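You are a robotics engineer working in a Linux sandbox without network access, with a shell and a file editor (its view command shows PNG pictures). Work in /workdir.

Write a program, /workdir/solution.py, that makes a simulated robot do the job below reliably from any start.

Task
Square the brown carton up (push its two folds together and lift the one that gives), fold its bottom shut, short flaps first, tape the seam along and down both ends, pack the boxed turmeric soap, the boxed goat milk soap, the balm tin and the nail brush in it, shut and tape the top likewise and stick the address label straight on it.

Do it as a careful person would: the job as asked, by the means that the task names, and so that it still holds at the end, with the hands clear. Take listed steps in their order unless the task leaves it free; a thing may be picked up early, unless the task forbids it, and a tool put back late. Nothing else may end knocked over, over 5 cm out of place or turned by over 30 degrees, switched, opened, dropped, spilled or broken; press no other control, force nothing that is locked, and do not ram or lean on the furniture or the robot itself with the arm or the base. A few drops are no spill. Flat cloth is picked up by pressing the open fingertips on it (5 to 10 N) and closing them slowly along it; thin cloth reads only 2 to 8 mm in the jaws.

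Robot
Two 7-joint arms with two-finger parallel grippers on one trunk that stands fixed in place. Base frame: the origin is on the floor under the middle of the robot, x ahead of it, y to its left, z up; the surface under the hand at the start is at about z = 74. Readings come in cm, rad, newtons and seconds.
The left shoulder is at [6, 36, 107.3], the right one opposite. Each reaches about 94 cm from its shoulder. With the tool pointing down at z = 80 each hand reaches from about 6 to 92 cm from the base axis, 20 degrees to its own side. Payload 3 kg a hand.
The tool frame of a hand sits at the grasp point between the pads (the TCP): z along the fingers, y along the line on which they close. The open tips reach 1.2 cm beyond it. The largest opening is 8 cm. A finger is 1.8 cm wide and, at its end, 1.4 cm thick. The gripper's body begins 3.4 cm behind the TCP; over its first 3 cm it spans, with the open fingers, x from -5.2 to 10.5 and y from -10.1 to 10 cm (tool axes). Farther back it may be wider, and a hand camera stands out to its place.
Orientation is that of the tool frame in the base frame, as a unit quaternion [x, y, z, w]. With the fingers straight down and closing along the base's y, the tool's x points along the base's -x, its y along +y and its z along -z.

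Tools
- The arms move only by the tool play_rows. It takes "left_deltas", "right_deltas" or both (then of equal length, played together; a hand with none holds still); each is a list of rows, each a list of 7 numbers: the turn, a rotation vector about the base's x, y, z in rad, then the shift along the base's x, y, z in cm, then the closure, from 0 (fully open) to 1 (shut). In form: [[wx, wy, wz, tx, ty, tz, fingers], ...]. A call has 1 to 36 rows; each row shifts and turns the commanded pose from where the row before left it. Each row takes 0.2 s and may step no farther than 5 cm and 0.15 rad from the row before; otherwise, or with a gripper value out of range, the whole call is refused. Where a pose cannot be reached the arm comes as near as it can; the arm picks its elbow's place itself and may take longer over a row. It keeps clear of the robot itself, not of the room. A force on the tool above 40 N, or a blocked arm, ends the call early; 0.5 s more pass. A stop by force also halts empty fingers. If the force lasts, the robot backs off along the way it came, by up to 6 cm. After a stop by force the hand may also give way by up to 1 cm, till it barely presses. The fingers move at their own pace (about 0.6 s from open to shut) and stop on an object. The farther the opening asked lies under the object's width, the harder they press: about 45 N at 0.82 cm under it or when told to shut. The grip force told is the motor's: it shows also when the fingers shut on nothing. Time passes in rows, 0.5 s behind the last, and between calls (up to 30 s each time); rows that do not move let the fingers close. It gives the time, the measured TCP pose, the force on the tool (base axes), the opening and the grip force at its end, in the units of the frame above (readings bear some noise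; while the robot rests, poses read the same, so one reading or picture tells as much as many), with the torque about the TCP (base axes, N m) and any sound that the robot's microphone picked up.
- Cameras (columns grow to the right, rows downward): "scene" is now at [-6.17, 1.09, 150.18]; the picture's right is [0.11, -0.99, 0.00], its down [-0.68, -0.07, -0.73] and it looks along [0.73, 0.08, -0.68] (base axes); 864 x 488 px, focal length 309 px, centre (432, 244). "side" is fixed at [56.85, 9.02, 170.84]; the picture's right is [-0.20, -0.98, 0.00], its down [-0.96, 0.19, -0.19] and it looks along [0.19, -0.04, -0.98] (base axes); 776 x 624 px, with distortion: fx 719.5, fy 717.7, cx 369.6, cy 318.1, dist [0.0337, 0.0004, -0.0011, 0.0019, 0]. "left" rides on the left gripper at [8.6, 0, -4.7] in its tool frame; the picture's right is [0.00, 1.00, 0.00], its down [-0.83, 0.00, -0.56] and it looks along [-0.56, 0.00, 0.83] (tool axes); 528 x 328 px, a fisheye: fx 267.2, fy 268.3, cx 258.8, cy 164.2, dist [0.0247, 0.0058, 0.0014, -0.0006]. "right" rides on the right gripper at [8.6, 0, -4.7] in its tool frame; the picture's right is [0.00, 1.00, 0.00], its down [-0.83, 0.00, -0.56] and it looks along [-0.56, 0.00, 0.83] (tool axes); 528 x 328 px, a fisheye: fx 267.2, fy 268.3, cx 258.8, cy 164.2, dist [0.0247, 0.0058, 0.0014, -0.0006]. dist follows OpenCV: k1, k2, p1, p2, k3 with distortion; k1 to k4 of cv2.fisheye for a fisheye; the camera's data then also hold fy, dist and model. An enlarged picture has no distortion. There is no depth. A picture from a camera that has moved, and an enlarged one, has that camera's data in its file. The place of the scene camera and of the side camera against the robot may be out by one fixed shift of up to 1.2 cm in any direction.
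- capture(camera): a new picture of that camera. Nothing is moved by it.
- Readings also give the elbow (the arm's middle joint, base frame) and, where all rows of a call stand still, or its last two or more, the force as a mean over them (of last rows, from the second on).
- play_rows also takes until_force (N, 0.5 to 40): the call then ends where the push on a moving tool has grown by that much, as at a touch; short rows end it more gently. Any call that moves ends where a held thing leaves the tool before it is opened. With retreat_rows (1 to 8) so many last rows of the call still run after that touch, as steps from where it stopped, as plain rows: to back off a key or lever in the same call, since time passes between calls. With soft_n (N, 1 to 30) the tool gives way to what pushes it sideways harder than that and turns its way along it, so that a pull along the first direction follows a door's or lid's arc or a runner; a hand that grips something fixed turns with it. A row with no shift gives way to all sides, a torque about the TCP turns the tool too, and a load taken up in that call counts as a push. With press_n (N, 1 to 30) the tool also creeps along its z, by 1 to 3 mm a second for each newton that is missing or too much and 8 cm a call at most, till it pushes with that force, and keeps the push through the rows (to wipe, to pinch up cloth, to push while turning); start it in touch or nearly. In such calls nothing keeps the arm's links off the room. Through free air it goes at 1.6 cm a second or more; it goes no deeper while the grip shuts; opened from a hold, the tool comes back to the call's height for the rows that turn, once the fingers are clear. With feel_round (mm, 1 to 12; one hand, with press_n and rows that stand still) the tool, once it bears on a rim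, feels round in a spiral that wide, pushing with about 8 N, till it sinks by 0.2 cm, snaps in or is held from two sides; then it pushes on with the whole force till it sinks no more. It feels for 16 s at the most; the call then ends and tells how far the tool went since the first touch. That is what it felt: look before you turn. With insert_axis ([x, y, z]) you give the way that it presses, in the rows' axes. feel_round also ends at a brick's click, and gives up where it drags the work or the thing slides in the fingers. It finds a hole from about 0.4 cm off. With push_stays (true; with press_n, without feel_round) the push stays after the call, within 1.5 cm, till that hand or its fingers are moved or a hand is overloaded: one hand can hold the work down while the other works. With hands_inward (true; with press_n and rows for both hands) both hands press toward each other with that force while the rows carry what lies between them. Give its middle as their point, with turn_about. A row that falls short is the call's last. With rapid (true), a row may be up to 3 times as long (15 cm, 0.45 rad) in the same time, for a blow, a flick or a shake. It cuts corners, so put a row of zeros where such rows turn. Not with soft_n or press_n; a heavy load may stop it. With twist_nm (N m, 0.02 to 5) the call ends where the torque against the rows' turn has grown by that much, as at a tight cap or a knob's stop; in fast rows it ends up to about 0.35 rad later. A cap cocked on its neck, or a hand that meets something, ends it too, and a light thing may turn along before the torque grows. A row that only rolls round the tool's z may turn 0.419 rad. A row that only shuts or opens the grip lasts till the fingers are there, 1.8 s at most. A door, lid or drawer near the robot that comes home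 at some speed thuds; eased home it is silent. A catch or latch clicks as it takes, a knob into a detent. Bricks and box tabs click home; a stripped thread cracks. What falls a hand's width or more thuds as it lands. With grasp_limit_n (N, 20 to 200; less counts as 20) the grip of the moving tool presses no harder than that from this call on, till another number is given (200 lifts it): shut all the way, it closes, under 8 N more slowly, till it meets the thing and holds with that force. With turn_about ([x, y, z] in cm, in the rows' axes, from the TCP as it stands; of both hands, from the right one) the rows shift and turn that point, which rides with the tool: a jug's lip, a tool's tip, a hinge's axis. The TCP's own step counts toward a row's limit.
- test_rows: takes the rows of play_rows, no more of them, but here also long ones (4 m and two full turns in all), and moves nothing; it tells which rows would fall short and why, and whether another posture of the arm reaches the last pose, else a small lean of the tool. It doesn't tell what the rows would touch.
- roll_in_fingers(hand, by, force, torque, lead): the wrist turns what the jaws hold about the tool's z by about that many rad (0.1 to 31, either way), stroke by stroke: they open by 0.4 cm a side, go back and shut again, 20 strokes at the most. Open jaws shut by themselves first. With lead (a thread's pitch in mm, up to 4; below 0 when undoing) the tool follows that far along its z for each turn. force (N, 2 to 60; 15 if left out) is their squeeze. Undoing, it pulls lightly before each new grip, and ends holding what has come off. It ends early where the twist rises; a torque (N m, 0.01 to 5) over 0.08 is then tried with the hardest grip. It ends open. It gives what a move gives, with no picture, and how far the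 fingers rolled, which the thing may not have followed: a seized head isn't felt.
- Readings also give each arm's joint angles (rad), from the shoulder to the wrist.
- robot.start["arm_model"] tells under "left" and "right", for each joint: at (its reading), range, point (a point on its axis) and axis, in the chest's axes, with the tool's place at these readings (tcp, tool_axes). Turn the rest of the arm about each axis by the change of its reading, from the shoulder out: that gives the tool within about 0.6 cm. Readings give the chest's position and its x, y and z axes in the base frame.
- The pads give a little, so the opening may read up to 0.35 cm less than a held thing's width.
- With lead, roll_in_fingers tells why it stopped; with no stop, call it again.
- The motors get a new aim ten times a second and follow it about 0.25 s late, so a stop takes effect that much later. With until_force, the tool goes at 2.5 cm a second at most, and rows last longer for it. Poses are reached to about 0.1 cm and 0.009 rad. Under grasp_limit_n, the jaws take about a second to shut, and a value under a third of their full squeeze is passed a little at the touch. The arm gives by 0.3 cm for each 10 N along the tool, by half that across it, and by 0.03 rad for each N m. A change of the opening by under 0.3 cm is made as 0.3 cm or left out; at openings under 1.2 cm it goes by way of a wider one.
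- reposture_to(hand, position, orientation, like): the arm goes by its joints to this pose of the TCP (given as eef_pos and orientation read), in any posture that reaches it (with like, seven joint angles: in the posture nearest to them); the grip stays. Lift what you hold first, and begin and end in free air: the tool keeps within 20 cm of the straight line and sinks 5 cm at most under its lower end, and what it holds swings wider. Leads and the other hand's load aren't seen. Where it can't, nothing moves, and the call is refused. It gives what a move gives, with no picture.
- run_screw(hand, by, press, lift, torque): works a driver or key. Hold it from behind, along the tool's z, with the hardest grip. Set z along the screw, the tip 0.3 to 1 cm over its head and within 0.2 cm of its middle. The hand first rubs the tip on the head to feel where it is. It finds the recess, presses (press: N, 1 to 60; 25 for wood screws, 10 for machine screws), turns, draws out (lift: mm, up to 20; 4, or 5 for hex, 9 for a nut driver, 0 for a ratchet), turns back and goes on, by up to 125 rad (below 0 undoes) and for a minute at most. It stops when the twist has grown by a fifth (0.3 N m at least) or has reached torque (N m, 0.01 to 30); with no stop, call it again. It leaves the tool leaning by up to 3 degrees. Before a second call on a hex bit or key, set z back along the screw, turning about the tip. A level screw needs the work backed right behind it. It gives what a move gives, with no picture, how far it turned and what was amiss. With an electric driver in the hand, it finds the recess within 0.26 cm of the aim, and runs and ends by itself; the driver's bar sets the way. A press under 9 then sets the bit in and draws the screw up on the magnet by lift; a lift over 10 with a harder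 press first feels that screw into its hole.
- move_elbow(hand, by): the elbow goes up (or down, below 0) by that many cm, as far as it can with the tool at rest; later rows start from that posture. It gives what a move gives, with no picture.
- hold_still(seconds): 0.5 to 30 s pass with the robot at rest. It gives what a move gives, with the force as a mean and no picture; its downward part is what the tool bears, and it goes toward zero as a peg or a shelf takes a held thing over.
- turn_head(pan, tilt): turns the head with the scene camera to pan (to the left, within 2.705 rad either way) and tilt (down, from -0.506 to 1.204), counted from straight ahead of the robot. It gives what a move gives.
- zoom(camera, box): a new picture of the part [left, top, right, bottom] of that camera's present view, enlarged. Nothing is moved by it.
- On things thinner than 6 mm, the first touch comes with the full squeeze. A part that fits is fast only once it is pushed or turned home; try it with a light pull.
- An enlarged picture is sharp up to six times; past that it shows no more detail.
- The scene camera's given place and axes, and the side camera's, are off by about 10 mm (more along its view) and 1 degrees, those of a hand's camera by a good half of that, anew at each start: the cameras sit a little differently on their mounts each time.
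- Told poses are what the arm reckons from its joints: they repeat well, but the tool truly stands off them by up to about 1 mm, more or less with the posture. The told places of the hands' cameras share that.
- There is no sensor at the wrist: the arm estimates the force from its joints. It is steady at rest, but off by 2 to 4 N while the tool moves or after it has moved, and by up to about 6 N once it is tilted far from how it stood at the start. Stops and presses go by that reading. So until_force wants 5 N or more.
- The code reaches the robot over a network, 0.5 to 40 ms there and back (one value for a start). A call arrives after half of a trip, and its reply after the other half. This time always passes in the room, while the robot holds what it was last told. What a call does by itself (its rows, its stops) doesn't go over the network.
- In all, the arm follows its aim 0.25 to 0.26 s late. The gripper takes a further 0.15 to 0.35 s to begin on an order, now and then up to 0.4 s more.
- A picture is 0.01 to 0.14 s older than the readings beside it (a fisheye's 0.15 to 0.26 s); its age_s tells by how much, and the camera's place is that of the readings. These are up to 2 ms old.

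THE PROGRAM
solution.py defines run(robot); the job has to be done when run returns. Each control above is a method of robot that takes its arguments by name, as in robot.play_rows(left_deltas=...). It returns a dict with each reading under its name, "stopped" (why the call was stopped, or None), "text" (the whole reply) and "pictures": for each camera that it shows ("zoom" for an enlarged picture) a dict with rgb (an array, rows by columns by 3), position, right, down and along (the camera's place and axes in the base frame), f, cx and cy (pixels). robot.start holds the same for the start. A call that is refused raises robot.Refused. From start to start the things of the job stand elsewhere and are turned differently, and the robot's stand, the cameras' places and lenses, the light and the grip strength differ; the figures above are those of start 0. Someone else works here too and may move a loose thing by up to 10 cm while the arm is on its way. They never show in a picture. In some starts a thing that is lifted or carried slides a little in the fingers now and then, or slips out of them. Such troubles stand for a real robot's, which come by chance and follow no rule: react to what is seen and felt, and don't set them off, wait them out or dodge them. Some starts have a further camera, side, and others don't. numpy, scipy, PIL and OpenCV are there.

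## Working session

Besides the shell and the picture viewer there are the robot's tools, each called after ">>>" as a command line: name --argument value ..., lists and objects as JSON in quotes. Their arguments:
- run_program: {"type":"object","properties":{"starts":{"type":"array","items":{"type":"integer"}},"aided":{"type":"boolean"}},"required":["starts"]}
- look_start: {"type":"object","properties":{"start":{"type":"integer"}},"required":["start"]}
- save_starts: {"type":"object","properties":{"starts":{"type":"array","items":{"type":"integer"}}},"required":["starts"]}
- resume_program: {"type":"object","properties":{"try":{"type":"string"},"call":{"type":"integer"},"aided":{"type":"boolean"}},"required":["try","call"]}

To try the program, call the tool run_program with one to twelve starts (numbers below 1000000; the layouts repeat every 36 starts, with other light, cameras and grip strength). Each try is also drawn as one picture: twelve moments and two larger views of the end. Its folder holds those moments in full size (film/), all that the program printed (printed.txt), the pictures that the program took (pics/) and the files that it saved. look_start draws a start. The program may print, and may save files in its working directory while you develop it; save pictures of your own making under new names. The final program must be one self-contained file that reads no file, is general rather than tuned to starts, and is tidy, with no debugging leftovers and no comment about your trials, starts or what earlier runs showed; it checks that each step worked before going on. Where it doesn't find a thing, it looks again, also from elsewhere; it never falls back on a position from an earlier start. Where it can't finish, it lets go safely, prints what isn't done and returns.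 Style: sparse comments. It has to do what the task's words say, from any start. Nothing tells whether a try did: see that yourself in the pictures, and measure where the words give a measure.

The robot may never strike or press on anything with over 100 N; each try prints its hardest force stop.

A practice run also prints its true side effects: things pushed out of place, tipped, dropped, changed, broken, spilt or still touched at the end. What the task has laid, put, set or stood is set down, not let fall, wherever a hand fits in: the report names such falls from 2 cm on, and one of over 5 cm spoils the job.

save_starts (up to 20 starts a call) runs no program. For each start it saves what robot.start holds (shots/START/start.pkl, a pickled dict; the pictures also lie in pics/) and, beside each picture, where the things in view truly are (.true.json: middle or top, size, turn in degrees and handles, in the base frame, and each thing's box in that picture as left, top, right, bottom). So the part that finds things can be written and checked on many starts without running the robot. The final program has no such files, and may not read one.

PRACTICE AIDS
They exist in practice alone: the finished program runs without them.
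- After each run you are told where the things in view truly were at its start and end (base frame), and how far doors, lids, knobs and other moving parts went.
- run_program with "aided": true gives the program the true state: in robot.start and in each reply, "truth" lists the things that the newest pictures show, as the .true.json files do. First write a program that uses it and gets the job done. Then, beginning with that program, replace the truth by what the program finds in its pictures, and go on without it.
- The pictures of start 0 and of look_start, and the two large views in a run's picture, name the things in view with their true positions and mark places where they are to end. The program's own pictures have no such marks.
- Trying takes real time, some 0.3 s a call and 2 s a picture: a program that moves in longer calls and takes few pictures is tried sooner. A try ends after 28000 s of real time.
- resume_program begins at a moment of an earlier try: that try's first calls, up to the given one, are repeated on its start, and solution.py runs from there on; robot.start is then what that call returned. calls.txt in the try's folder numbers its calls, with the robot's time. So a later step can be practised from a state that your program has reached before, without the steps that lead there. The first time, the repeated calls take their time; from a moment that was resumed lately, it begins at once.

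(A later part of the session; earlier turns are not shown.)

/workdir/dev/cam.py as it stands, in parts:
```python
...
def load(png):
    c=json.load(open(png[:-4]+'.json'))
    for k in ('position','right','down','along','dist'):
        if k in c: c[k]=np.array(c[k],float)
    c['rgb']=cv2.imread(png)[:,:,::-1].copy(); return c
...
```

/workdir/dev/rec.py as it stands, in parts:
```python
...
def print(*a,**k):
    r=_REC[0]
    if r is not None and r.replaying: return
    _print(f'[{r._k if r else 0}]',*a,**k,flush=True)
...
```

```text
truly, at the start (base frame, cm): boxed turmeric soap middle [62.6, 23.2, 75.8], turned -90.0 degrees; brown carton inside top [68.4, 2.5, 81.8], turned -110.0 degrees; boxed goat milk soap middle [63.2, 35.2, 75.8], turned -85.0 degrees; balm tin middle [72.6, 22.2, 75.8], turned -93.0 degrees; nail brush middle [73.6, 34.2, 75.9], turned -99.0 degrees; address label middle [86.7, 24.6, 81.5], turned -95.0 degrees; brown carton back wall middle [67.2, -13.0, 75.1], turned to 178.0 degrees (shut 90.0, open 0.0); brown carton back bottom flap middle [59.1, -10.1, 75.1], turned to 0.0 degrees (shut 90.0, open 0.0); brown carton right bottom flap middle [58.3, -13.5, 74.4], turned to -0.0 degrees (shut 90.0, open 0.0); brown carton back top flap middle [75.3, -16.0, 75.1], turned to 0.0 degrees (shut 90.0, open 0.0); brown carton front bottom flap middle [64.3, 4.0, 74.2], turned to 0.0 degrees (shut 90.0, open 0.0); brown carton left wall middle [73.6, 4.3, 74.8], turned to 2.0 degrees (shut 90.0, open 0.0); brown carton left bottom flap middle [65.9, 7.2, 74.8], turned to 0.0 degrees (shut 90.0, open 0.0); brown carton front top flap middle [80.5, -2.0, 74.2], turned to 0.0 degrees (shut 90.0, open 0.0); brown carton left top flap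 middle [81.3, 1.5, 74.8], turned to 0.0 degrees (shut 90.0, open 0.0); goods mat middle [68.1, 28.9, 74.2], turned -93.0 degrees
truly, at the end (base frame, cm): brown carton middle [67.9, 2.4, 79.0], turned -18.0 degrees; boxed turmeric soap middle [64.7, -7.9, 75.6], turned -109.0 degrees; brown carton inside top [65.5, -4.9, 74.8], turned -18.0 degrees; boxed goat milk soap middle [64.5, -8.2, 78.2], turned -108.0 degrees; balm tin middle [66.9, -0.9, 75.6], turned -22.0 degrees; nail brush middle [64.8, -6.8, 81.0], turned -109.0 degrees; address label middle [66.3, -1.3, 84.0], turned -108.0 degrees; brown carton back top flap middle [64.4, -8.6, 83.8], turned to 90.3 degrees (shut 90.0, open 0.0); brown carton front top flap middle [66.7, -1.2, 83.8], turned to 90.5 degrees (shut 90.0, open 0.0); brown carton right top flap middle [72.5, -7.3, 83.3], turned to 92.3 degrees (shut 90.0, open 0.0); brown carton left top flap middle [58.6, -2.6, 83.2], turned to 92.7 degrees (shut 90.0, open 0.0); brown carton back wall middle [63.2, -12.2, 79.0], turned to 90.5 degrees (shut 90.0, open 0.0); brown carton right wall middle [76.2, -8.5, 79.0], turned to 89.5 degrees (shut 90.0, open 0.0); brown carton left wall middle [54.9, -1.4, 79.0], turned to 89.5 degrees (shut 90.0, open 0.0); brown carton back bottom flap middle [64.4, -8.6, 74.2], turned to 90.0 degrees (shut 90.0, open 0.0); brown carton front bottom flap middle [66.7, -1.2, 74.2], turned to 90.0 degrees (shut 90.0, open 0.0)
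truly, parts that move: brown carton back wall turns from 90 (shut) to 0 (open) degrees: 178 at the start, 45 to 178 on the way, 90.5 at the end; brown carton back bottom flap turns from 90 (shut) to 0 (open) degrees: 0 at the start, -2 to 90.4 on the way, 90 at the end; brown carton right bottom flap turns from 90 (shut) to 0 (open) degrees: -0 at the start, -0.3 to 156.6 on the way, 89.7 at the end; brown carton back top flap turns from 90 (shut) to 0 (open) degrees: 0 at the start, -96.7 to 90.4 on the way, 90.3 at the end; brown carton front bottom flap turns from 90 (shut) to 0 (open) degrees: 0 at the start, 0 to 90.5 on the way, 90 at the end; brown carton left wall turns from 90 (shut) to 0 (open) degrees: 2 at the start, 2 to 135 on the way, 89.5 at the end; brown carton left bottom flap turns from 90 (shut) to 0 (open) degrees: 0 at the start, 0 to 157.9 on the way, 89.8 at the end; brown carton front top flap turns from 90 (shut) to 0 (open) degrees: 0 at the start, -96.3 to 90.5 on the way, 90.5 at the end
The carton is packed, taped and labelled.

start 163: the program ran to its end; ended at 932 s after 579 calls; force stops 0; side effects: none; picture: runs/118_start163/film.png
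truly, at the start (base frame, cm): brown carton middle [72.6, 1.2, 74.2], turned -105.0 degrees; boxed turmeric soap middle [65.0, 22.0, 75.8], turned -81.0 degrees; brown carton inside top [68.6, 2.3, 81.8], turned -105.0 degrees; boxed goat milk soap middle [63.6, 33.9, 75.8], turned -76.0 degrees; balm tin middle [75.0, 22.6, 75.8], turned -83.0 degrees; nail brush middle [74.0, 34.6, 75.9], turned -89.0 degrees; address label middle [88.1, 23.6, 81.5], turned -73.0 degrees; brown carton back bottom flap middle [60.4, -11.0, 75.1], turned to 0.0 degrees (shut 90.0, open 0.0); brown carton back wall middle [68.7, -13.2, 75.1], turned to 178.0 degrees (shut 90.0, open 0.0); brown carton right bottom flap middle [59.8, -14.5, 74.4], turned to -0.0 degrees (shut 90.0, open 0.0); brown carton back top flap middle [77.0, -15.5, 75.1], turned to 0.0 degrees (shut 90.0, open 0.0); brown carton front bottom flap middle [64.3, 3.5, 74.2], turned to 0.0 degrees (shut 90.0, open 0.0); brown carton left bottom flap middle [65.6, 6.8, 74.8], turned to 0.0 degrees (shut 90.0, open 0.0); brown carton left wall middle [73.5, 4.6, 74.8], turned to 2.0 degrees (shut 90.0, open 0.0); brown carton front top flap middle [81.0, -1.0, 74.2], turned to 0.0 degrees (shut 90.0, open 0.0); brown carton left top flap middle [81.5, 2.5, 74.8], turned to 0.0 degrees (shut 90.0, open 0.0)
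truly, at the end (base frame, cm): brown carton middle [67.7, 1.9, 79.0], turned -19.0 degrees; boxed turmeric soap middle [64.3, -8.1, 75.6], turned -109.0 degrees; brown carton inside top [65.2, -5.3, 74.8], turned -19.0 degrees; boxed goat milk soap middle [64.1, -8.7, 78.2], turned -109.0 degrees; balm tin middle [66.7, -1.2, 75.6], turned -27.0 degrees; nail brush middle [64.6, -7.4, 81.0], turned 72.0 degrees; address label middle [66.1, -1.9, 84.0], turned -108.0 degrees; brown carton back top flap middle [64.1, -9.0, 83.8], turned to 90.3 degrees (shut 90.0, open 0.0); brown carton front top flap middle [66.5, -1.7, 83.8], turned to 90.4 degrees (shut 90.0, open 0.0); brown carton right top flap middle [72.3, -7.7, 83.3], turned to 91.7 degrees (shut 90.0, open 0.0); brown carton left top flap middle [58.3, -3.0, 83.3], turned to 91.8 degrees (shut 90.0, open 0.0); brown carton back wall middle [62.9, -12.7, 79.0], turned to 90.5 degrees (shut 90.0, open 0.0); brown carton right wall middle [75.9, -9.0, 79.0], turned to 89.5 degrees (shut 90.0, open 0.0); brown carton left wall middle [54.7, -1.8, 79.0], turned to 89.5 degrees (shut 90.0, open 0.0); brown carton back bottom flap middle [64.1, -9.0, 74.2], turned to 90.0 degrees (shut 90.0, open 0.0); brown carton front bottom flap middle [66.5, -1.7, 74.2], turned to 90.0 degrees (shut 90.0, open 0.0)
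truly, parts that move: brown carton back bottom flap turns from 90 (shut) to 0 (open) degrees: 0 at the start, -2 to 90.4 on the way, 90 at the end; brown carton back wall turns from 90 (shut) to 0 (open) degrees: 178 at the start, 45 to 178 on the way, 90.5 at the end; brown carton right bottom flap turns from 90 (shut) to 0 (open) degrees: -0 at the start, -0 to 157.1 on the way, 89.7 at the end; brown carton back top flap turns from 90 (shut) to 0 (open) degrees: 0 at the start, -96.4 to 90.4 on the way, 90.3 at the end; brown carton front bottom flap turns from 90 (shut) to 0 (open) degrees: 0 at the start, 0 to 90.5 on the way, 90 at the end; brown carton left bottom flap turns from 90 (shut) to 0 (open) degrees: 0 at the start, 0 to 157.3 on the way, 89.7 at the end; brown carton left wall turns from 90 (shut) to 0 (open) degrees: 2 at the start, 2 to 135 on the way, 89.5 at the end; brown carton front top flap turns from 90 (shut) to 0 (open) degrees: 0 at the start, -95.7 to 90.4 on the way, 90.4 at the end
The carton is packed, taped and labelled.

start 164: the program ran to its end; ended at 940 s after 582 calls; force stops 0; side effects: none; picture: runs/118_start164/film.png
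truly, at the start (base frame, cm): brown carton middle [73.0, 0.6, 74.2], turned -89.0 degrees; boxed turmeric soap middle [62.5, 25.1, 75.8], turned -96.0 degrees; brown carton inside top [68.8, 0.5, 81.8], turned -89.0 degrees; boxed goat milk soap middle [64.2, 37.0, 75.8], turned -91.0 degrees; balm tin middle [72.3, 23.2, 75.8], turned -98.0 degrees; nail brush middle [74.4, 35.0, 75.9], turned -104.0 degrees; address label middle [89.0, 25.1, 81.5], turned -108.0 degrees; brown carton back bottom flap middle [64.6, -14.5, 75.1], turned to 0.0 degrees (shut 90.0, open 0.0); brown carton back wall middle [73.2, -14.4, 75.1], turned to 178.0 degrees (shut 90.0, open 0.0); brown carton front bottom flap middle [64.3, 0.5, 74.2], turned to 0.0 degrees (shut 90.0, open 0.0); brown carton left bottom flap middle [64.7, 4.0, 74.8], turned to 0.0 degrees (shut 90.0, open 0.0); brown carton left wall middle [72.9, 4.1, 74.8], turned to 2.0 degrees (shut 90.0, open 0.0); brown carton back top flap middle [81.8, -14.3, 75.1], turned to 0.0 degrees (shut 90.0, open 0.0); brown carton front top flap middle [81.6, 0.7, 74.2], turned to 0.0 degrees (shut 90.0, open 0.0); red tape gun middle [71.8, -38.1, 77.4], turned 10.0 degrees; brown carton left top flap middle [81.2, 4.2, 74.8], turned to 0.0 degrees (shut 90.0, open 0.0)
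truly, at the end (base frame, cm): brown carton middle [67.6, 2.3, 79.0], turned -18.0 degrees; boxed turmeric soap middle [64.4, -7.7, 75.6], turned 72.0 degrees; brown carton inside top [65.2, -5.0, 74.8], turned -18.0 degrees; boxed goat milk soap middle [64.2, -8.3, 78.2], turned -108.0 degrees; balm tin middle [66.7, -1.0, 75.6], turned -27.0 degrees; nail brush middle [64.6, -7.1, 81.0], turned 73.0 degrees; address label middle [66.0, -1.6, 84.0], turned -107.0 degrees; brown carton back top flap middle [64.1, -8.7, 83.8], turned to 90.4 degrees (shut 90.0, open 0.0); brown carton front top flap middle [66.4, -1.3, 83.8], turned to 90.5 degrees (shut 90.0, open 0.0); brown carton right top flap middle [72.3, -7.3, 83.2], turned to 93.1 degrees (shut 90.0, open 0.0); brown carton left top flap middle [58.3, -2.7, 83.3], turned to 92.4 degrees (shut 90.0, open 0.0); brown carton back wall middle [62.9, -12.3, 79.0], turned to 90.5 degrees (shut 90.0, open 0.0); brown carton right wall middle [75.9, -8.5, 79.0], turned to 89.5 degrees (shut 90.0, open 0.0); brown carton left wall middle [54.7, -1.5, 79.0], turned to 89.5 degrees (shut 90.0, open 0.0); brown carton back bottom flap middle [64.1, -8.7, 74.2], turned to 90.0 degrees (shut 90.0, open 0.0); brown carton front bottom flap middle [66.4, -1.3, 74.2], turned to 90.0 degrees (shut 90.0, open 0.0)
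truly, parts that move: brown carton back bottom flap turns from 90 (shut) to 0 (open) degrees: 0 at the start, -1.9 to 90.5 on the way, 90 at the end; brown carton back wall turns from 90 (shut) to 0 (open) degrees: 178 at the start, 45.1 to 178 on the way, 90.5 at the end; brown carton front bottom flap turns from 90 (shut) to 0 (open) degrees: 0 at the start, 0 to 90.5 on the way, 90 at the end; brown carton left bottom flap turns from 90 (shut) to 0 (open) degrees: 0 at the start, 0 to 159.5 on the way, 90.6 at the end; brown carton left wall turns from 90 (shut) to 0 (open) degrees: 2 at the start, 2 to 134.9 on the way, 89.5 at the end; brown carton back top flap turns from 90 (shut) to 0 (open) degrees: 0 at the start, -96.9 to 90.5 on the way, 90.4 at the end; brown carton front top flap turns from 90 (shut) to 0 (open) degrees: 0 at the start, -96.5 to 90.5 on the way, 90.5 at the end; brown carton left top flap turns from 90 (shut) to 0 (open) degrees: 0 at the start, -17.2 to 155.3 on the way, 92.4 at the end
The carton is packed, taped and labelled.

start 165: the program ran to its end; ended at 943 s after 597 calls; force stops 0; side effects: none; picture: runs/118_start165/film.png
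truly, at the start (base frame, cm): brown carton middle [69.4, 2.1, 74.2], turned -90.0 degrees; boxed turmeric soap middle [63.3, 23.3, 75.8], turned -83.0 degrees; brown carton inside top [65.2, 2.1, 81.8], turned -90.0 degrees; boxed goat milk soap middle [62.2, 35.2, 75.8], turned -78.0 degrees; balm tin middle [73.3, 23.6, 75.8], turned -85.0 degrees; nail brush middle [72.6, 35.6, 75.9], turned -91.0 degrees; address label middle [87.8, 23.0, 81.5], turned -95.0 degrees; brown carton back bottom flap middle [60.7, -12.8, 75.1], turned to 0.0 degrees (shut 90.0, open 0.0); brown carton back wall middle [69.3, -12.9, 75.1], turned to 178.0 degrees (shut 90.0, open 0.0); brown carton right bottom flap middle [61.1, -16.3, 74.4], turned to -0.0 degrees (shut 90.0, open 0.0); brown carton back top flap middle [78.0, -12.9, 75.1], turned to 0.0 degrees (shut 90.0, open 0.0); brown carton front bottom flap middle [60.8, 2.2, 74.2], turned to 0.0 degrees (shut 90.0, open 0.0); brown carton left bottom flap middle [61.2, 5.7, 74.8], turned to 0.0 degrees (shut 90.0, open 0.0); brown carton left wall middle [69.4, 5.6, 74.8], turned to 2.0 degrees (shut 90.0, open 0.0); goods mat middle [67.9, 29.7, 74.2], turned -85.0 degrees; brown carton front top flap middle [78.0, 2.1, 74.2], turned to 0.0 degrees (shut 90.0, open 0.0)
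truly, at the end (base frame, cm): brown carton middle [67.8, 2.3, 79.0], turned -18.0 degrees; boxed turmeric soap middle [64.7, -7.6, 75.6], turned -108.0 degrees; brown carton inside top [65.4, -5.0, 74.8], turned -18.0 degrees; boxed goat milk soap middle [64.4, -8.3, 78.2], turned -108.0 degrees; balm tin middle [66.8, -0.8, 75.6], turned -27.0 degrees; nail brush middle [64.8, -7.0, 81.0], turned 72.0 degrees; address label middle [66.2, -1.4, 84.0], turned -107.0 degrees; brown carton back top flap middle [64.3, -8.7, 83.8], turned to 90.4 degrees (shut 90.0, open 0.0); brown carton front top flap middle [66.6, -1.3, 83.8], turned to 90.4 degrees (shut 90.0, open 0.0); brown carton right top flap middle [72.5, -7.3, 83.2], turned to 92.5 degrees (shut 90.0, open 0.0); brown carton left top flap middle [58.4, -2.7, 83.3], turned to 92.0 degrees (shut 90.0, open 0.0); brown carton back wall middle [63.1, -12.3, 79.0], turned to 90.2 degrees (shut 90.0, open 0.0); brown carton right wall middle [76.1, -8.4, 79.0], turned to 89.8 degrees (shut 90.0, open 0.0); brown carton left wall middle [54.8, -1.5, 79.0], turned to 89.8 degrees (shut 90.0, open 0.0); brown carton back bottom flap middle [64.3, -8.7, 74.2], turned to 90.0 degrees (shut 90.0, open 0.0); brown carton front bottom flap middle [66.6, -1.3, 74.2], turned to 90.0 degrees (shut 90.0, open 0.0)
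truly, parts that move: brown carton back bottom flap turns from 90 (shut) to 0 (open) degrees: 0 at the start, -1.9 to 90.5 on the way, 90 at the end; brown carton back wall turns from 90 (shut) to 0 (open) degrees: 178 at the start, 45.6 to 178 on the way, 90.2 at the end; brown carton right bottom flap turns from 90 (shut) to 0 (open) degrees: -0 at the start, -0 to 156 on the way, 89.7 at the end; brown carton back top flap turns from 90 (shut) to 0 (open) degrees: 0 at the start, -97.4 to 90.5 on the way, 90.4 at the end; brown carton front bottom flap turns from 90 (shut) to 0 (open) degrees: 0 at the start, 0 to 90.5 on the way, 90 at the end; brown carton left bottom flap turns from 90 (shut) to 0 (open) degrees: 0 at the start, 0 to 158.6 on the way, 89.9 at the end; brown carton left wall turns from 90 (shut) to 0 (open) degrees: 2 at the start, 2 to 134.4 on the way, 89.8 at the end; brown carton front top flap turns from 90 (shut) to 0 (open) degrees: 0 at the start, -95.4 to 90.5 on the way, 90.4 at the end
The carton is packed, taped and labelled.

start 166: the program ran to its end; ended at 938 s after 580 calls; force stops 0; side effects: none; picture: runs/118_start166/film.png
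truly, at the start (base frame, cm): brown carton middle [73.6, 1.5, 74.2], turned -93.0 degrees; boxed turmeric soap middle [60.4, 24.2, 75.8], turned -89.0 degrees; brown carton inside top [69.4, 1.8, 81.9], turned -93.0 degrees; boxed goat milk soap middle [60.9, 36.2, 75.8], turned -85.0 degrees; balm tin middle [70.4, 23.4, 75.8], turned -92.0 degrees; nail brush middle [71.2, 35.4, 75.9], turned -98.0 degrees; address label middle [84.9, 22.8, 81.5], turned -108.0 degrees; brown carton back bottom flap middle [64.1, -12.9, 75.1], turned to 0.0 degrees (shut 90.0, open 0.0); brown carton right bottom flap middle [64.3, -16.5, 74.4], turned to 0.1 degrees (shut 90.0, open 0.0); brown carton front bottom flap middle [65.0, 2.0, 74.2], turned to 0.0 degrees (shut 90.0, open 0.0); brown carton back wall middle [72.8, -13.4, 75.1], turned to 178.0 degrees (shut 90.0, open 0.0); goods mat middle [65.8, 30.0, 74.2], turned -92.0 degrees; brown carton left bottom flap middle [65.6, 5.5, 74.8], turned to 0.0 degrees (shut 90.0, open 0.0); brown carton left wall middle [73.8, 5.0, 74.8], turned to 2.0 degrees (shut 90.0, open 0.0); brown carton back top flap middle [81.4, -13.9, 75.1], turned to 0.0 degrees (shut 90.0, open 0.0); brown carton front top flap middle [82.2, 1.1, 74.2], turned to 0.0 degrees (shut 90.0, open 0.0)
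truly, at the end (base frame, cm): brown carton middle [67.1, 2.6, 79.0], turned -16.0 degrees; boxed turmeric soap middle [64.3, -7.6, 75.6], turned -106.0 degrees; brown carton inside top [64.9, -4.8, 74.8], turned -16.0 degrees; boxed goat milk soap middle [64.1, -8.2, 78.2], turned -106.0 degrees; balm tin middle [66.4, -0.8, 75.6], turned -18.0 degrees; nail brush middle [64.6, -6.8, 81.0], turned 74.0 degrees; address label middle [65.9, -1.2, 84.0], turned -106.0 degrees; brown carton back top flap middle [64.3, -8.7, 83.8], turned to 90.3 degrees (shut 90.0, open 0.0); brown carton front top flap middle [66.0, -1.1, 83.8], turned to 90.4 degrees (shut 90.0, open 0.0); brown carton right top flap middle [72.2, -7.1, 83.3], turned to 92.4 degrees (shut 90.0, open 0.0); brown carton left top flap middle [58.1, -2.7, 83.3], turned to 91.8 degrees (shut 90.0, open 0.0); brown carton back wall middle [63.2, -12.3, 79.0], turned to 92.2 degrees (shut 90.0, open 0.0); brown carton right wall middle [75.9, -8.0, 79.0], turned to 87.8 degrees (shut 90.0, open 0.0); brown carton left wall middle [54.4, -1.7, 79.0], turned to 87.8 degrees (shut 90.0, open 0.0); brown carton back bottom flap middle [64.3, -8.7, 74.2], turned to 90.0 degrees (shut 90.0, open 0.0); brown carton front bottom flap middle [66.0, -1.1, 74.2], turned to 90.0 degrees (shut 90.0, open 0.0)
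truly, parts that move: brown carton back bottom flap turns from 90 (shut) to 0 (open) degrees: 0 at the start, -2 to 90.4 on the way, 90 at the end; brown carton right bottom flap turns from 90 (shut) to 0 (open) degrees: 0.1 at the start, -0.5 to 156.7 on the way, 89.7 at the end; brown carton front bottom flap turns from 90 (shut) to 0 (open) degrees: 0 at the start, 0 to 90.4 on the way, 90 at the end; brown carton back wall turns from 90 (shut) to 0 (open) degrees: 178 at the start, 45 to 178 on the way, 92.2 at the end; brown carton left bottom flap turns from 90 (shut) to 0 (open) degrees: 0 at the start, 0 to 158 on the way, 89.9 at the end; brown carton left wall turns from 90 (shut) to 0 (open) degrees: 2 at the start, 2 to 135 on the way, 87.8 at the end; brown carton back top flap turns from 90 (shut) to 0 (open) degrees: 0 at the start, -97.2 to 90.4 on the way, 90.3 at the end; brown carton front top flap turns from 90 (shut) to 0 (open) degrees: 0 at the start, -96.4 to 90.4 on the way, 90.4 at the end
The carton is packed, taped and labelled.

start 167: the program ran to its end; ended at 1101 s after 697 calls; force stops 0; side effects: none; picture: runs/118_start167/film.png
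truly, at the start (base frame, cm): brown carton middle [72.4, -0.2, 74.2], turned -83.0 degrees; boxed turmeric soap middle [64.5, 23.3, 75.8], turned -85.0 degrees; brown carton inside top [68.2, -0.6, 81.8], turned -83.0 degrees; boxed goat milk soap middle [64.1, 35.3, 75.8], turned -81.0 degrees; balm tin middle [74.5, 23.2, 75.8], turned -88.0 degrees; nail brush middle [74.5, 35.2, 75.9], turned -94.0 degrees; address label middle [86.4, 24.9, 81.5], turned -90.0 degrees; brown carton front bottom flap middle [63.8, -1.2, 74.2], turned to 0.0 degrees (shut 90.0, open 0.0); brown carton left bottom flap middle [63.8, 2.4, 74.8], turned to 0.0 degrees (shut 90.0, open 0.0); brown carton back bottom flap middle [65.6, -16.0, 75.1], turned to 0.0 degrees (shut 90.0, open 0.0); goods mat middle [69.5, 29.5, 74.2], turned -88.0 degrees; brown carton left wall middle [72.0, 3.3, 74.8], turned to 2.0 degrees (shut 90.0, open 0.0); brown carton back wall middle [74.2, -15.0, 75.1], turned to 178.0 degrees (shut 90.0, open 0.0); brown carton left top flap middle [80.2, 4.3, 74.8], turned to 0.0 degrees (shut 90.0, open 0.0); brown carton front top flap middle [81.0, 0.9, 74.2], turned to 0.0 degrees (shut 90.0, open 0.0)
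truly, at the end (base frame, cm): brown carton middle [67.5, 2.5, 79.0], turned -17.0 degrees; boxed turmeric soap middle [64.4, -7.9, 75.6], turned -108.0 degrees; brown carton inside top [65.2, -4.8, 74.8], turned -17.0 degrees; boxed goat milk soap middle [64.3, -8.1, 78.2], turned -108.0 degrees; balm tin middle [66.7, -0.5, 75.7], turned -28.0 degrees; nail brush middle [64.6, -7.0, 81.0], turned -107.0 degrees; address label middle [66.0, -1.3, 84.0], turned -107.0 degrees; brown carton back top flap middle [64.1, -8.5, 83.8], turned to 90.4 degrees (shut 90.0, open 0.0); brown carton front top flap middle [66.4, -1.1, 83.8], turned to 90.4 degrees (shut 90.0, open 0.0); brown carton left top flap middle [58.2, -2.6, 83.3], turned to 91.8 degrees (shut 90.0, open 0.0); brown carton right top flap middle [72.3, -7.0, 83.3], turned to 91.9 degrees (shut 90.0, open 0.0); brown carton back wall middle [63.0, -12.2, 79.0], turned to 90.4 degrees (shut 90.0, open 0.0); brown carton left wall middle [54.6, -1.5, 79.0], turned to 89.6 degrees (shut 90.0, open 0.0); brown carton right wall middle [75.9, -8.2, 79.0], turned to 89.6 degrees (shut 90.0, open 0.0); brown carton back bottom flap middle [64.1, -8.5, 74.2], turned to 90.0 degrees (shut 90.0, open 0.0); brown carton front bottom flap middle [66.4, -1.1, 74.2], turned to 90.0 degrees (shut 90.0, open 0.0)
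truly, parts that move: brown carton front bottom flap turns from 90 (shut) to 0 (open) degrees: 0 at the start, 0 to 90.4 on the way, 90 at the end; brown carton left bottom flap turns from 90 (shut) to 0 (open) degrees: 0 at the start, 0 to 156.3 on the way, 89.7 at the end; brown carton back bottom flap turns from 90 (shut) to 0 (open) degrees: 0 at the start, -1.9 to 90.4 on the way, 90 at the end; brown carton left wall turns from 90 (shut) to 0 (open) degrees: 2 at the start, 2 to 134.9 on the way, 89.6 at the end; brown carton back wall turns from 90 (shut) to 0 (open) degrees: 178 at the start, 45.1 to 178 on the way, 90.4 at the end; brown carton left top flap turns from 90 (shut) to 0 (open) degrees: 0 at the start, -17.3 to 156.4 on the way, 91.8 at the end; brown carton front top flap turns from 90 (shut) to 0 (open) degrees: 0 at the start, -96 to 90.4 on the way, 90.4 at the end; brown carton back top flap turns from 90 (shut) to 0 (open) degrees: 0 at the start, -97.1 to 90.4 on the way, 90.4 at the end
The carton is packed, taped and labelled.
```

```bash
cd /workdir && cmp solution.py dev/final_c15.py && echo same && ls runs/118_start167 && ls runs/118_start167/film && ls runs/118_start167/pics | wc -l && head -5 runs/118_start167/calls.txt | cut -c1-250
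```

```text
same
calls.txt
film
film.png
pics
printed.txt
solution.py
00_0s.png
01_34s.png
02_75s.png
03_119s.png
04_182s.png
05_261s.png
06_360s.png
07_502s.png
08_688s.png
09_806s.png
10_948s.png
11_1101s.png
202
1 1.4 s play_rows
2 2.4 s hold_still
3 2.4 s capture
4 4.8 s play_rows
5 5.8 s hold_still
```

View /workdir/runs/118_start167/film.png

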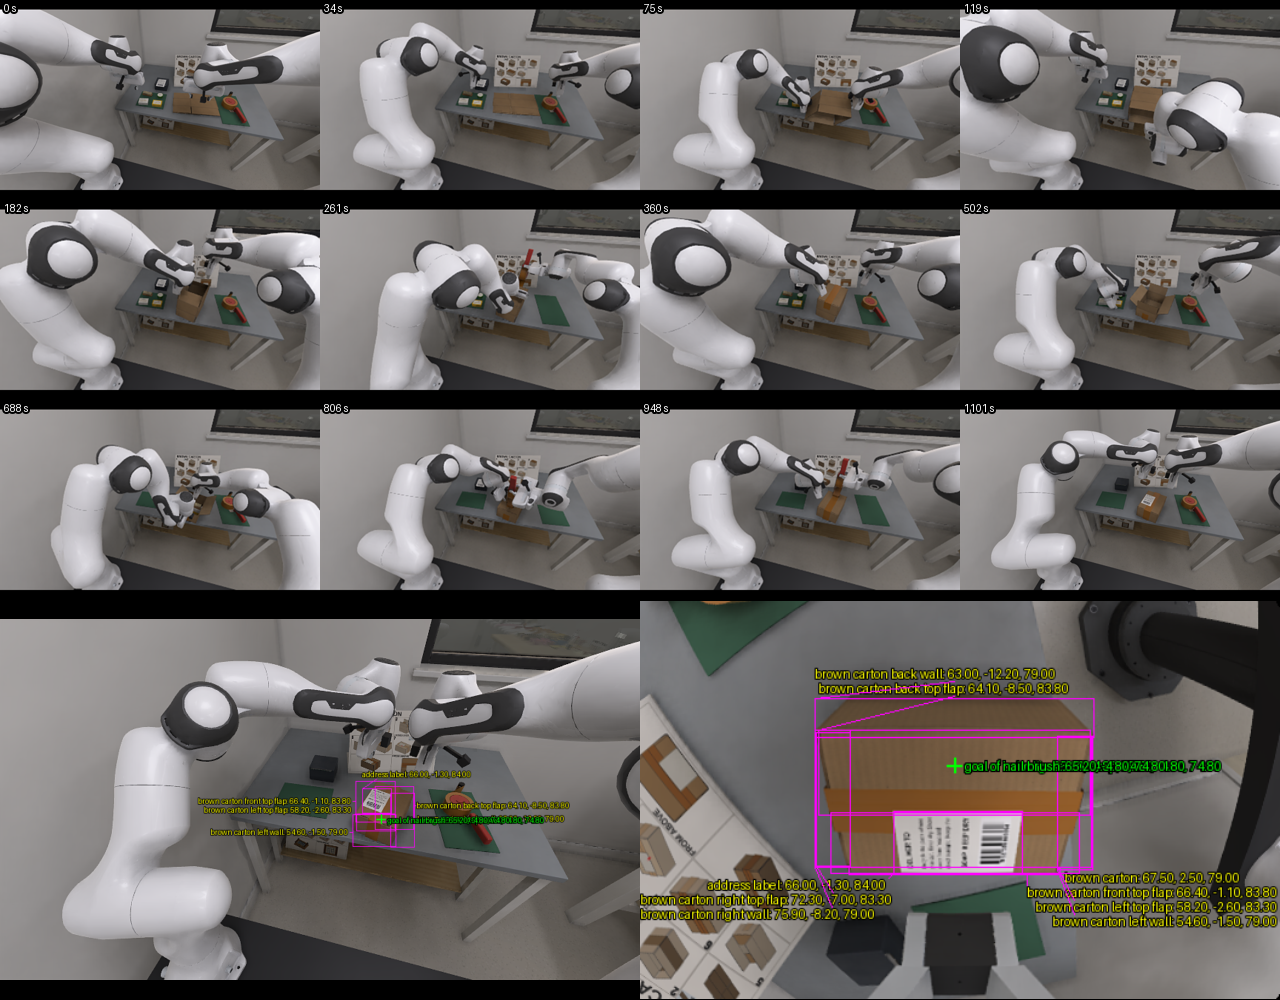

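View /workdir/runs/118_start156/film.png

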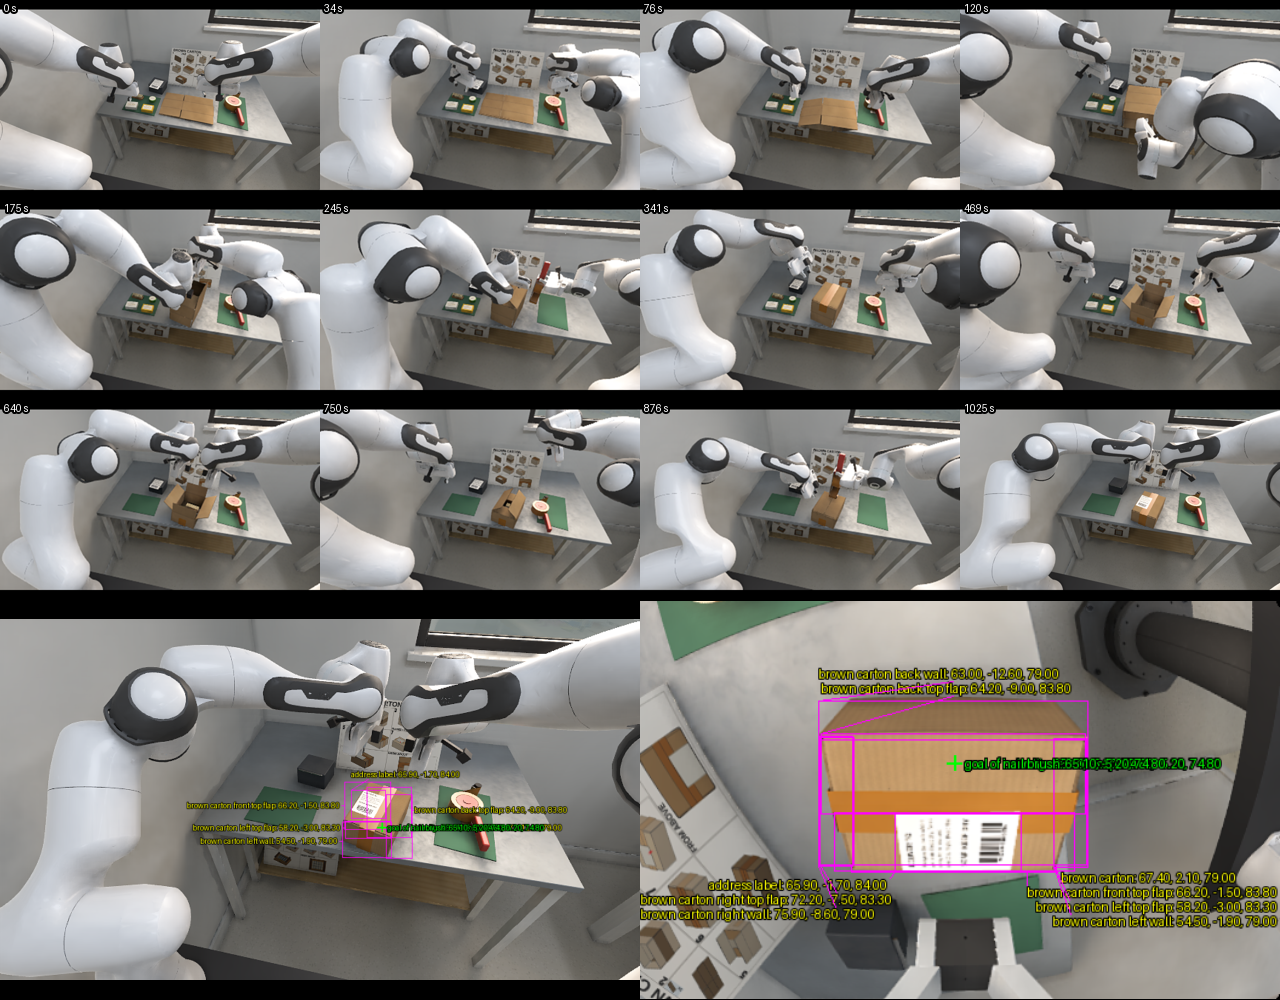

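```bash
cd /workdir && for s in 156 157 158 159 160 161 162 163 164 165 166 167; do d=runs/118_start$s; echo "$s $(awk '{print $4}' $d/calls.txt | sort | uniq -c | tr -s ' \n' ' ') | $(cut -d' ' -f5- $d/calls.txt | sort | uniq -c | sort -rn | tail -n +2 | head -3 | tr '\n' ';' | cut -c1-150)"; done; ls runs/118_start157/pics | tr '\n' ' ' | cut -c1-900; echo; cat runs/118_start157/pics/$(ls runs/118_start157/pics | grep json | sed -n 40p)
```

```text
156  99 capture 78 hold_still 14 move_elbow 443 play_rows 1 reposture_to  | 
157  87 capture 67 hold_still 14 move_elbow 403 play_rows 1 reposture_to  | 
158  88 capture 68 hold_still 15 move_elbow 408 play_rows 1 reposture_to  | 
159  89 capture 69 hold_still 15 move_elbow 420 play_rows 1 reposture_to  | 
160  89 capture 69 hold_still 16 move_elbow 429 play_rows 1 reposture_to  | 
161  87 capture 67 hold_still 13 move_elbow 405 play_rows 1 reposture_to  | 
162  87 capture 67 hold_still 16 move_elbow 398 play_rows 1 reposture_to  | 
163  87 capture 67 hold_still 13 move_elbow 411 play_rows 1 reposture_to  | 
164  87 capture 67 hold_still 19 move_elbow 408 play_rows 1 reposture_to  | 
165  88 capture 68 hold_still 13 move_elbow 427 play_rows 1 reposture_to  | 
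166  89 capture 69 hold_still 14 move_elbow 407 play_rows 1 reposture_to  | 
167  97 capture 74 hold_still 16 move_elbow 509 play_rows 1 reposture_to  | 
000_left.json 000_left.png 000_right.json 000_right.png 000_scene.json 000_scene.png 000_side.json 000_side.png 003_left.json 003_left.png 007_right.json 007_right.png 013_left.json 013_left.png 014_right.json 014_right.png 018_left.json 018_left.png 019_right.json 019_right.png 025_left.json 025_left.png 026_right.json 026_right.png 030_left.json 030_left.png 031_right.json 031_right.png 035_left.json 035_left.png 036_right.json 036_right.png 044_left.json 044_left.png 045_right.json 045_right.png 050_left.json 050_left.png 051_right.json 051_right.png 054_left.json 054_left.png 055_right.json 055_right.png 064_left.json 064_left.png 065_right.json 065_right.png 084_left.json 084_left.png 085_right.json 085_right.png 105_left.json 105_left.png 122_left.json 122_left.png 123_right.json 123_right.png 132_left.json 132_left.png 133_right.json 133_right.png 143_left.json 143_left.png 144_ri

{"position": [71.3, 11.66, 112.01], "right": [0.9505, -0.3108, -0.0026], "down": [-0.2549, -0.7845, 0.5653], "along": [-0.1777, -0.5366, -0.8248], "f": 267.2, "cx": 258.8, "cy": 164.2, "fy": 268.3, "dist": [0.0247, 0.0058, 0.0014, -0.0006], "model": "fisheye", "age_s": 0.253}
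```

```bash
cd /workdir && cat > dev/ends.py <<'E'
import sys,glob,json,os,numpy as np,cv2
def pics(d):
    out=[]
    for f in sorted(glob.glob(d+'/pics/*.json'),key=lambda f:int(os.path.basename(f).split('_')[0])):
        n,c=os.path.basename(f)[:-5].split('_')[:2]
        if c in('left','right'): out.append((int(n),c,json.load(open(f)),f[:-5]+'.png'))
    return out
rows=[]
for d in sys.argv[2:]:
    P=pics(d); pairs=[]
    for a,b in zip(P,P[1:]):
        if a[1]=='left' and b[1]=='right' and b[0]==a[0]+1 and a[2]['position'][0]<45 and a[2]['along'][0]>0.6 and b[2]['position'][0]>80 and b[2]['along'][0]<-0.2:
            pairs.append((a,b))
    print(d,[(a[0]) for a,b in pairs])
    if len(pairs)<2: continue
    tiles=[]
    for p in (*pairs[0],*pairs[-1],P[-2]):
        im=cv2.imread(p[3])[30:290,90:430]
        im=cv2.resize(im,(300,230),interpolation=cv2.INTER_AREA)
        cv2.putText(im,f'{d[-3:]} {p[0]}',(3,16),0,0.55,(0,255,255),2)
        tiles.append(im)
    rows.append(np.hstack(tiles))
cv2.imwrite(sys.argv[1],np.vstack(rows))
E
python dev/ends.py dev/ends_a.png runs/118_start15[6-9] runs/118_start16[01]; python dev/ends.py dev/ends_b.png runs/118_start16[2-7]
```

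```text
runs/118_start156 [259, 640]
runs/118_start157 [251, 575]
runs/118_start158 [257, 582]
runs/118_start159 [254, 596]
runs/118_start160 [258, 608]
runs/118_start161 [253, 574]
runs/118_start162 [248, 570]
runs/118_start163 [257, 582]
runs/118_start164 [256, 584]
runs/118_start165 [262, 600]
runs/118_start166 [255, 580]
runs/118_start167 [269, 601, 702]
```

View /workdir/dev/ends_a.png

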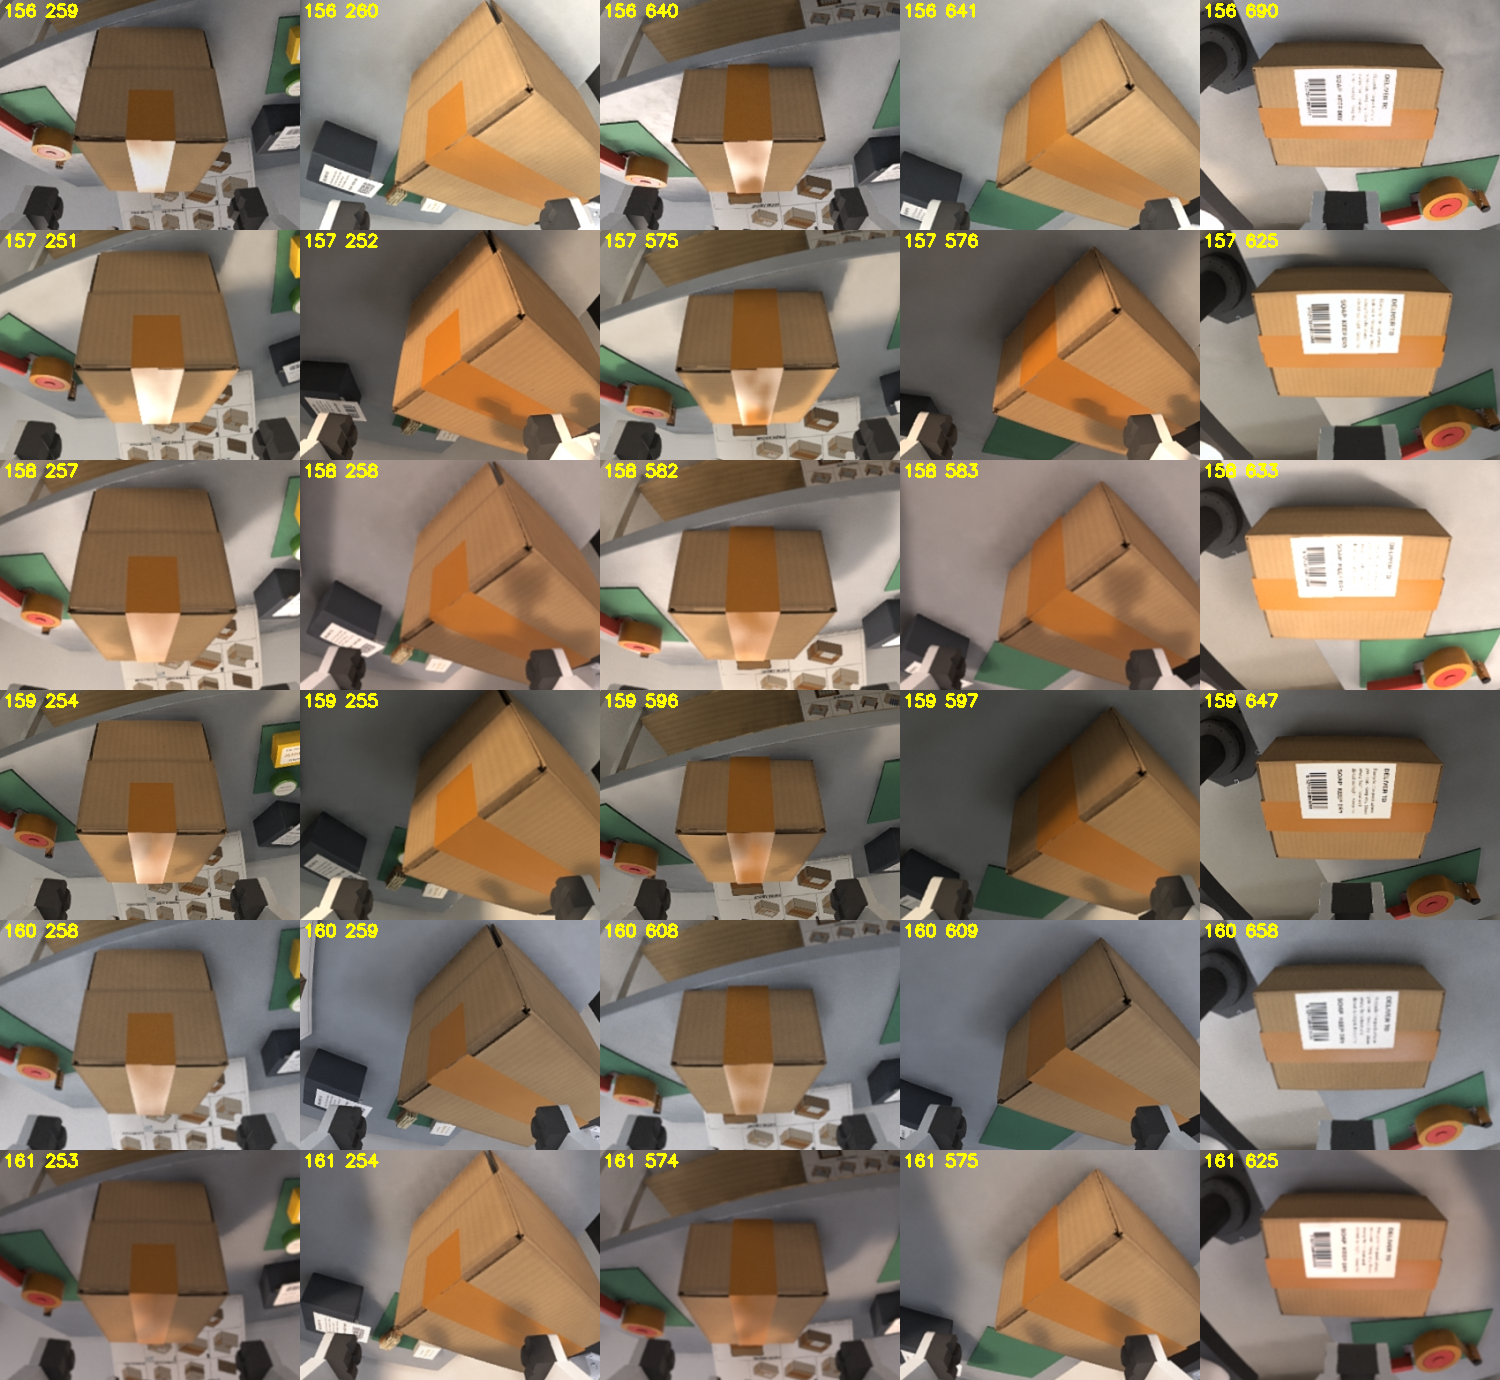

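View /workdir/dev/ends_b.png

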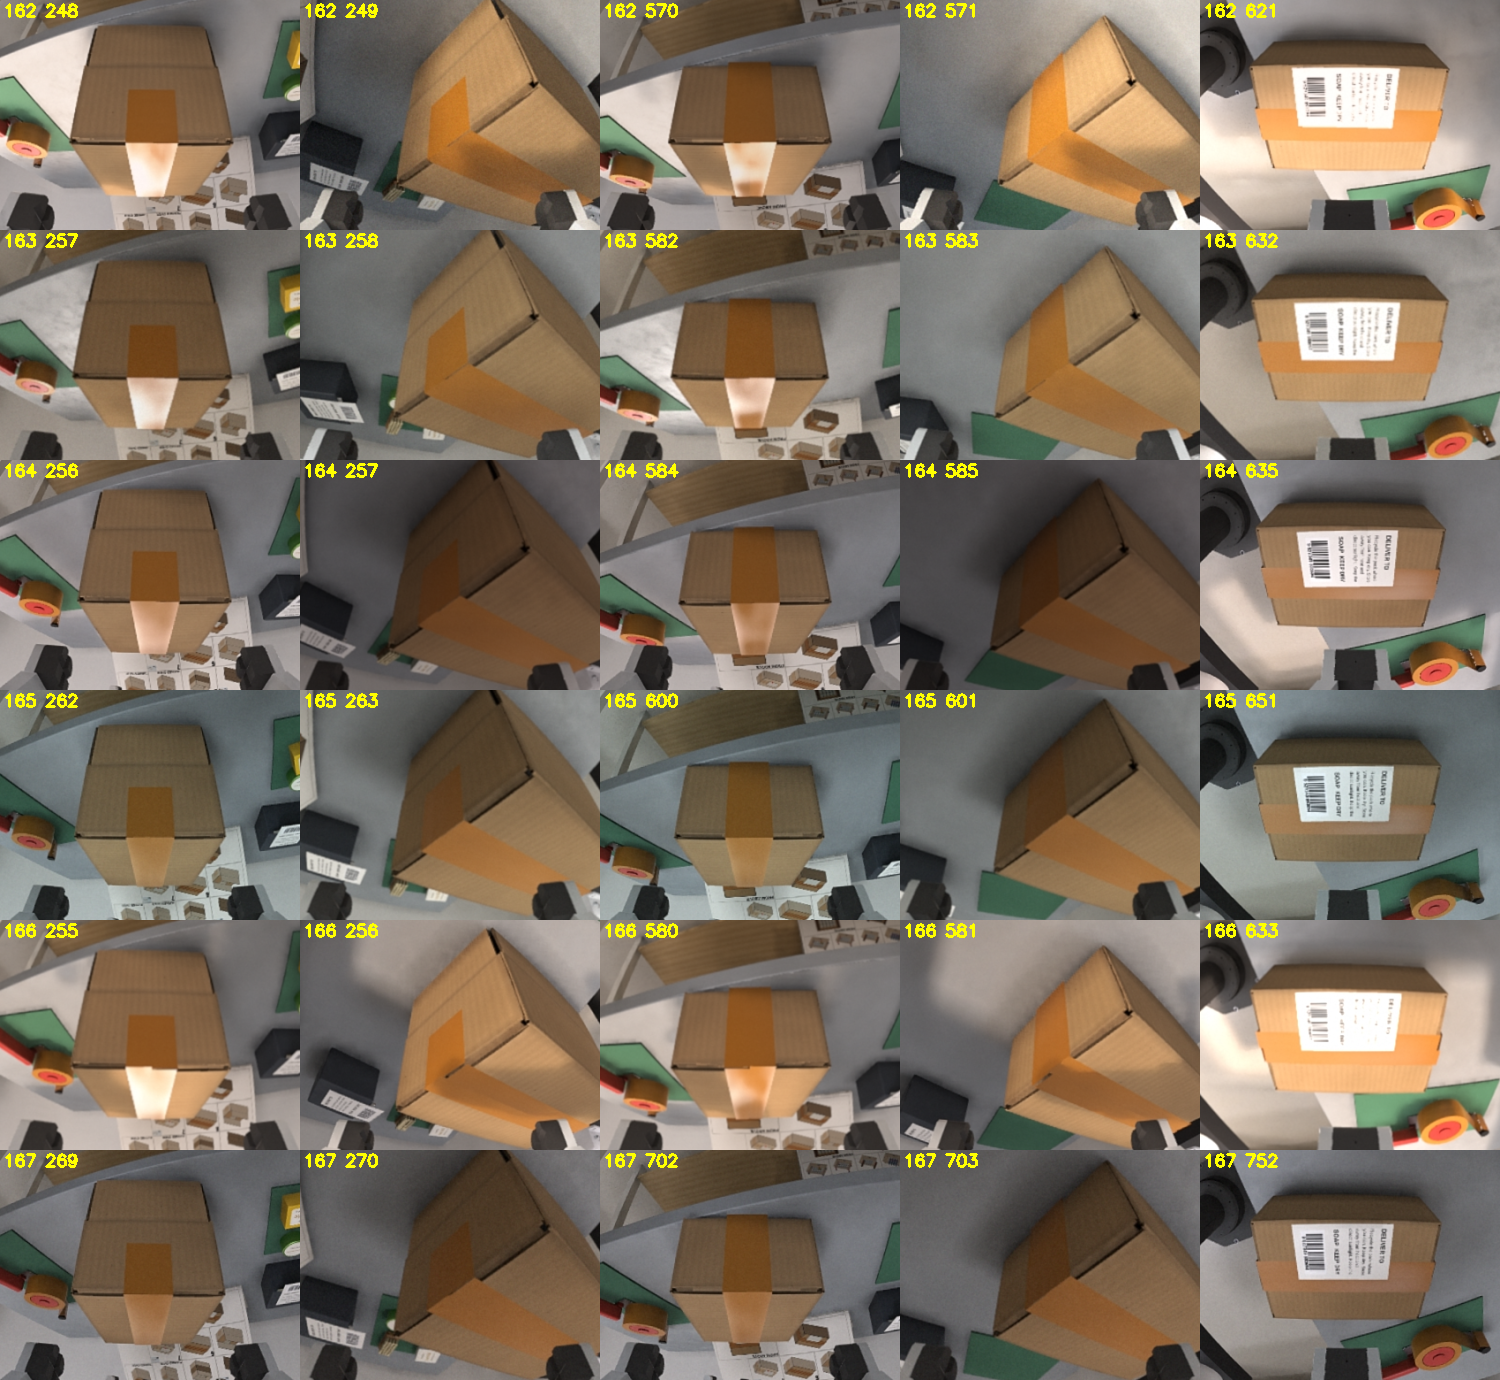

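```bash
cd /workdir && python - <<'E'
import glob,os,cv2,numpy as np
def tile(f,t):
    im=cv2.resize(cv2.imread(f),(396,246),interpolation=cv2.INTER_AREA); cv2.putText(im,t,(3,16),0,0.55,(0,255,255),2); return im
T=[]
for s,lo,hi in ((156,470,580),(167,598,612)):
    fs=[f for f in glob.glob(f'runs/118_start{s}/pics/*.png') if lo<=int(os.path.basename(f).split('_')[0])<=hi]
    fs.sort(key=lambda f:int(os.path.basename(f).split('_')[0]))
    print(s,[os.path.basename(f)[:-4] for f in fs])
    if s==156: fs=fs[-16:]
    T+=[tile(f,f'{s} '+os.path.basename(f)[:-4]) for f in fs[:16 if s==156 else 4]]
while len(T)%4: T.append(T[0]*0)
cv2.imwrite('dev/extra.png',np.vstack([np.hstack(T[i:i+4]) for i in range(0,len(T),4)]))
E
```

```text
156 ['474_left', '475_right', '485_left', '486_right', '499_left', '500_right', '503_right', '506_right', '519_left', '520_right', '525_right', '529_right', '533_right', '537_right', '540_right', '543_right', '553_left', '557_left', '565_right', '568_right', '577_left']
167 ['601_left', '602_right', '607_left', '608_right']
```

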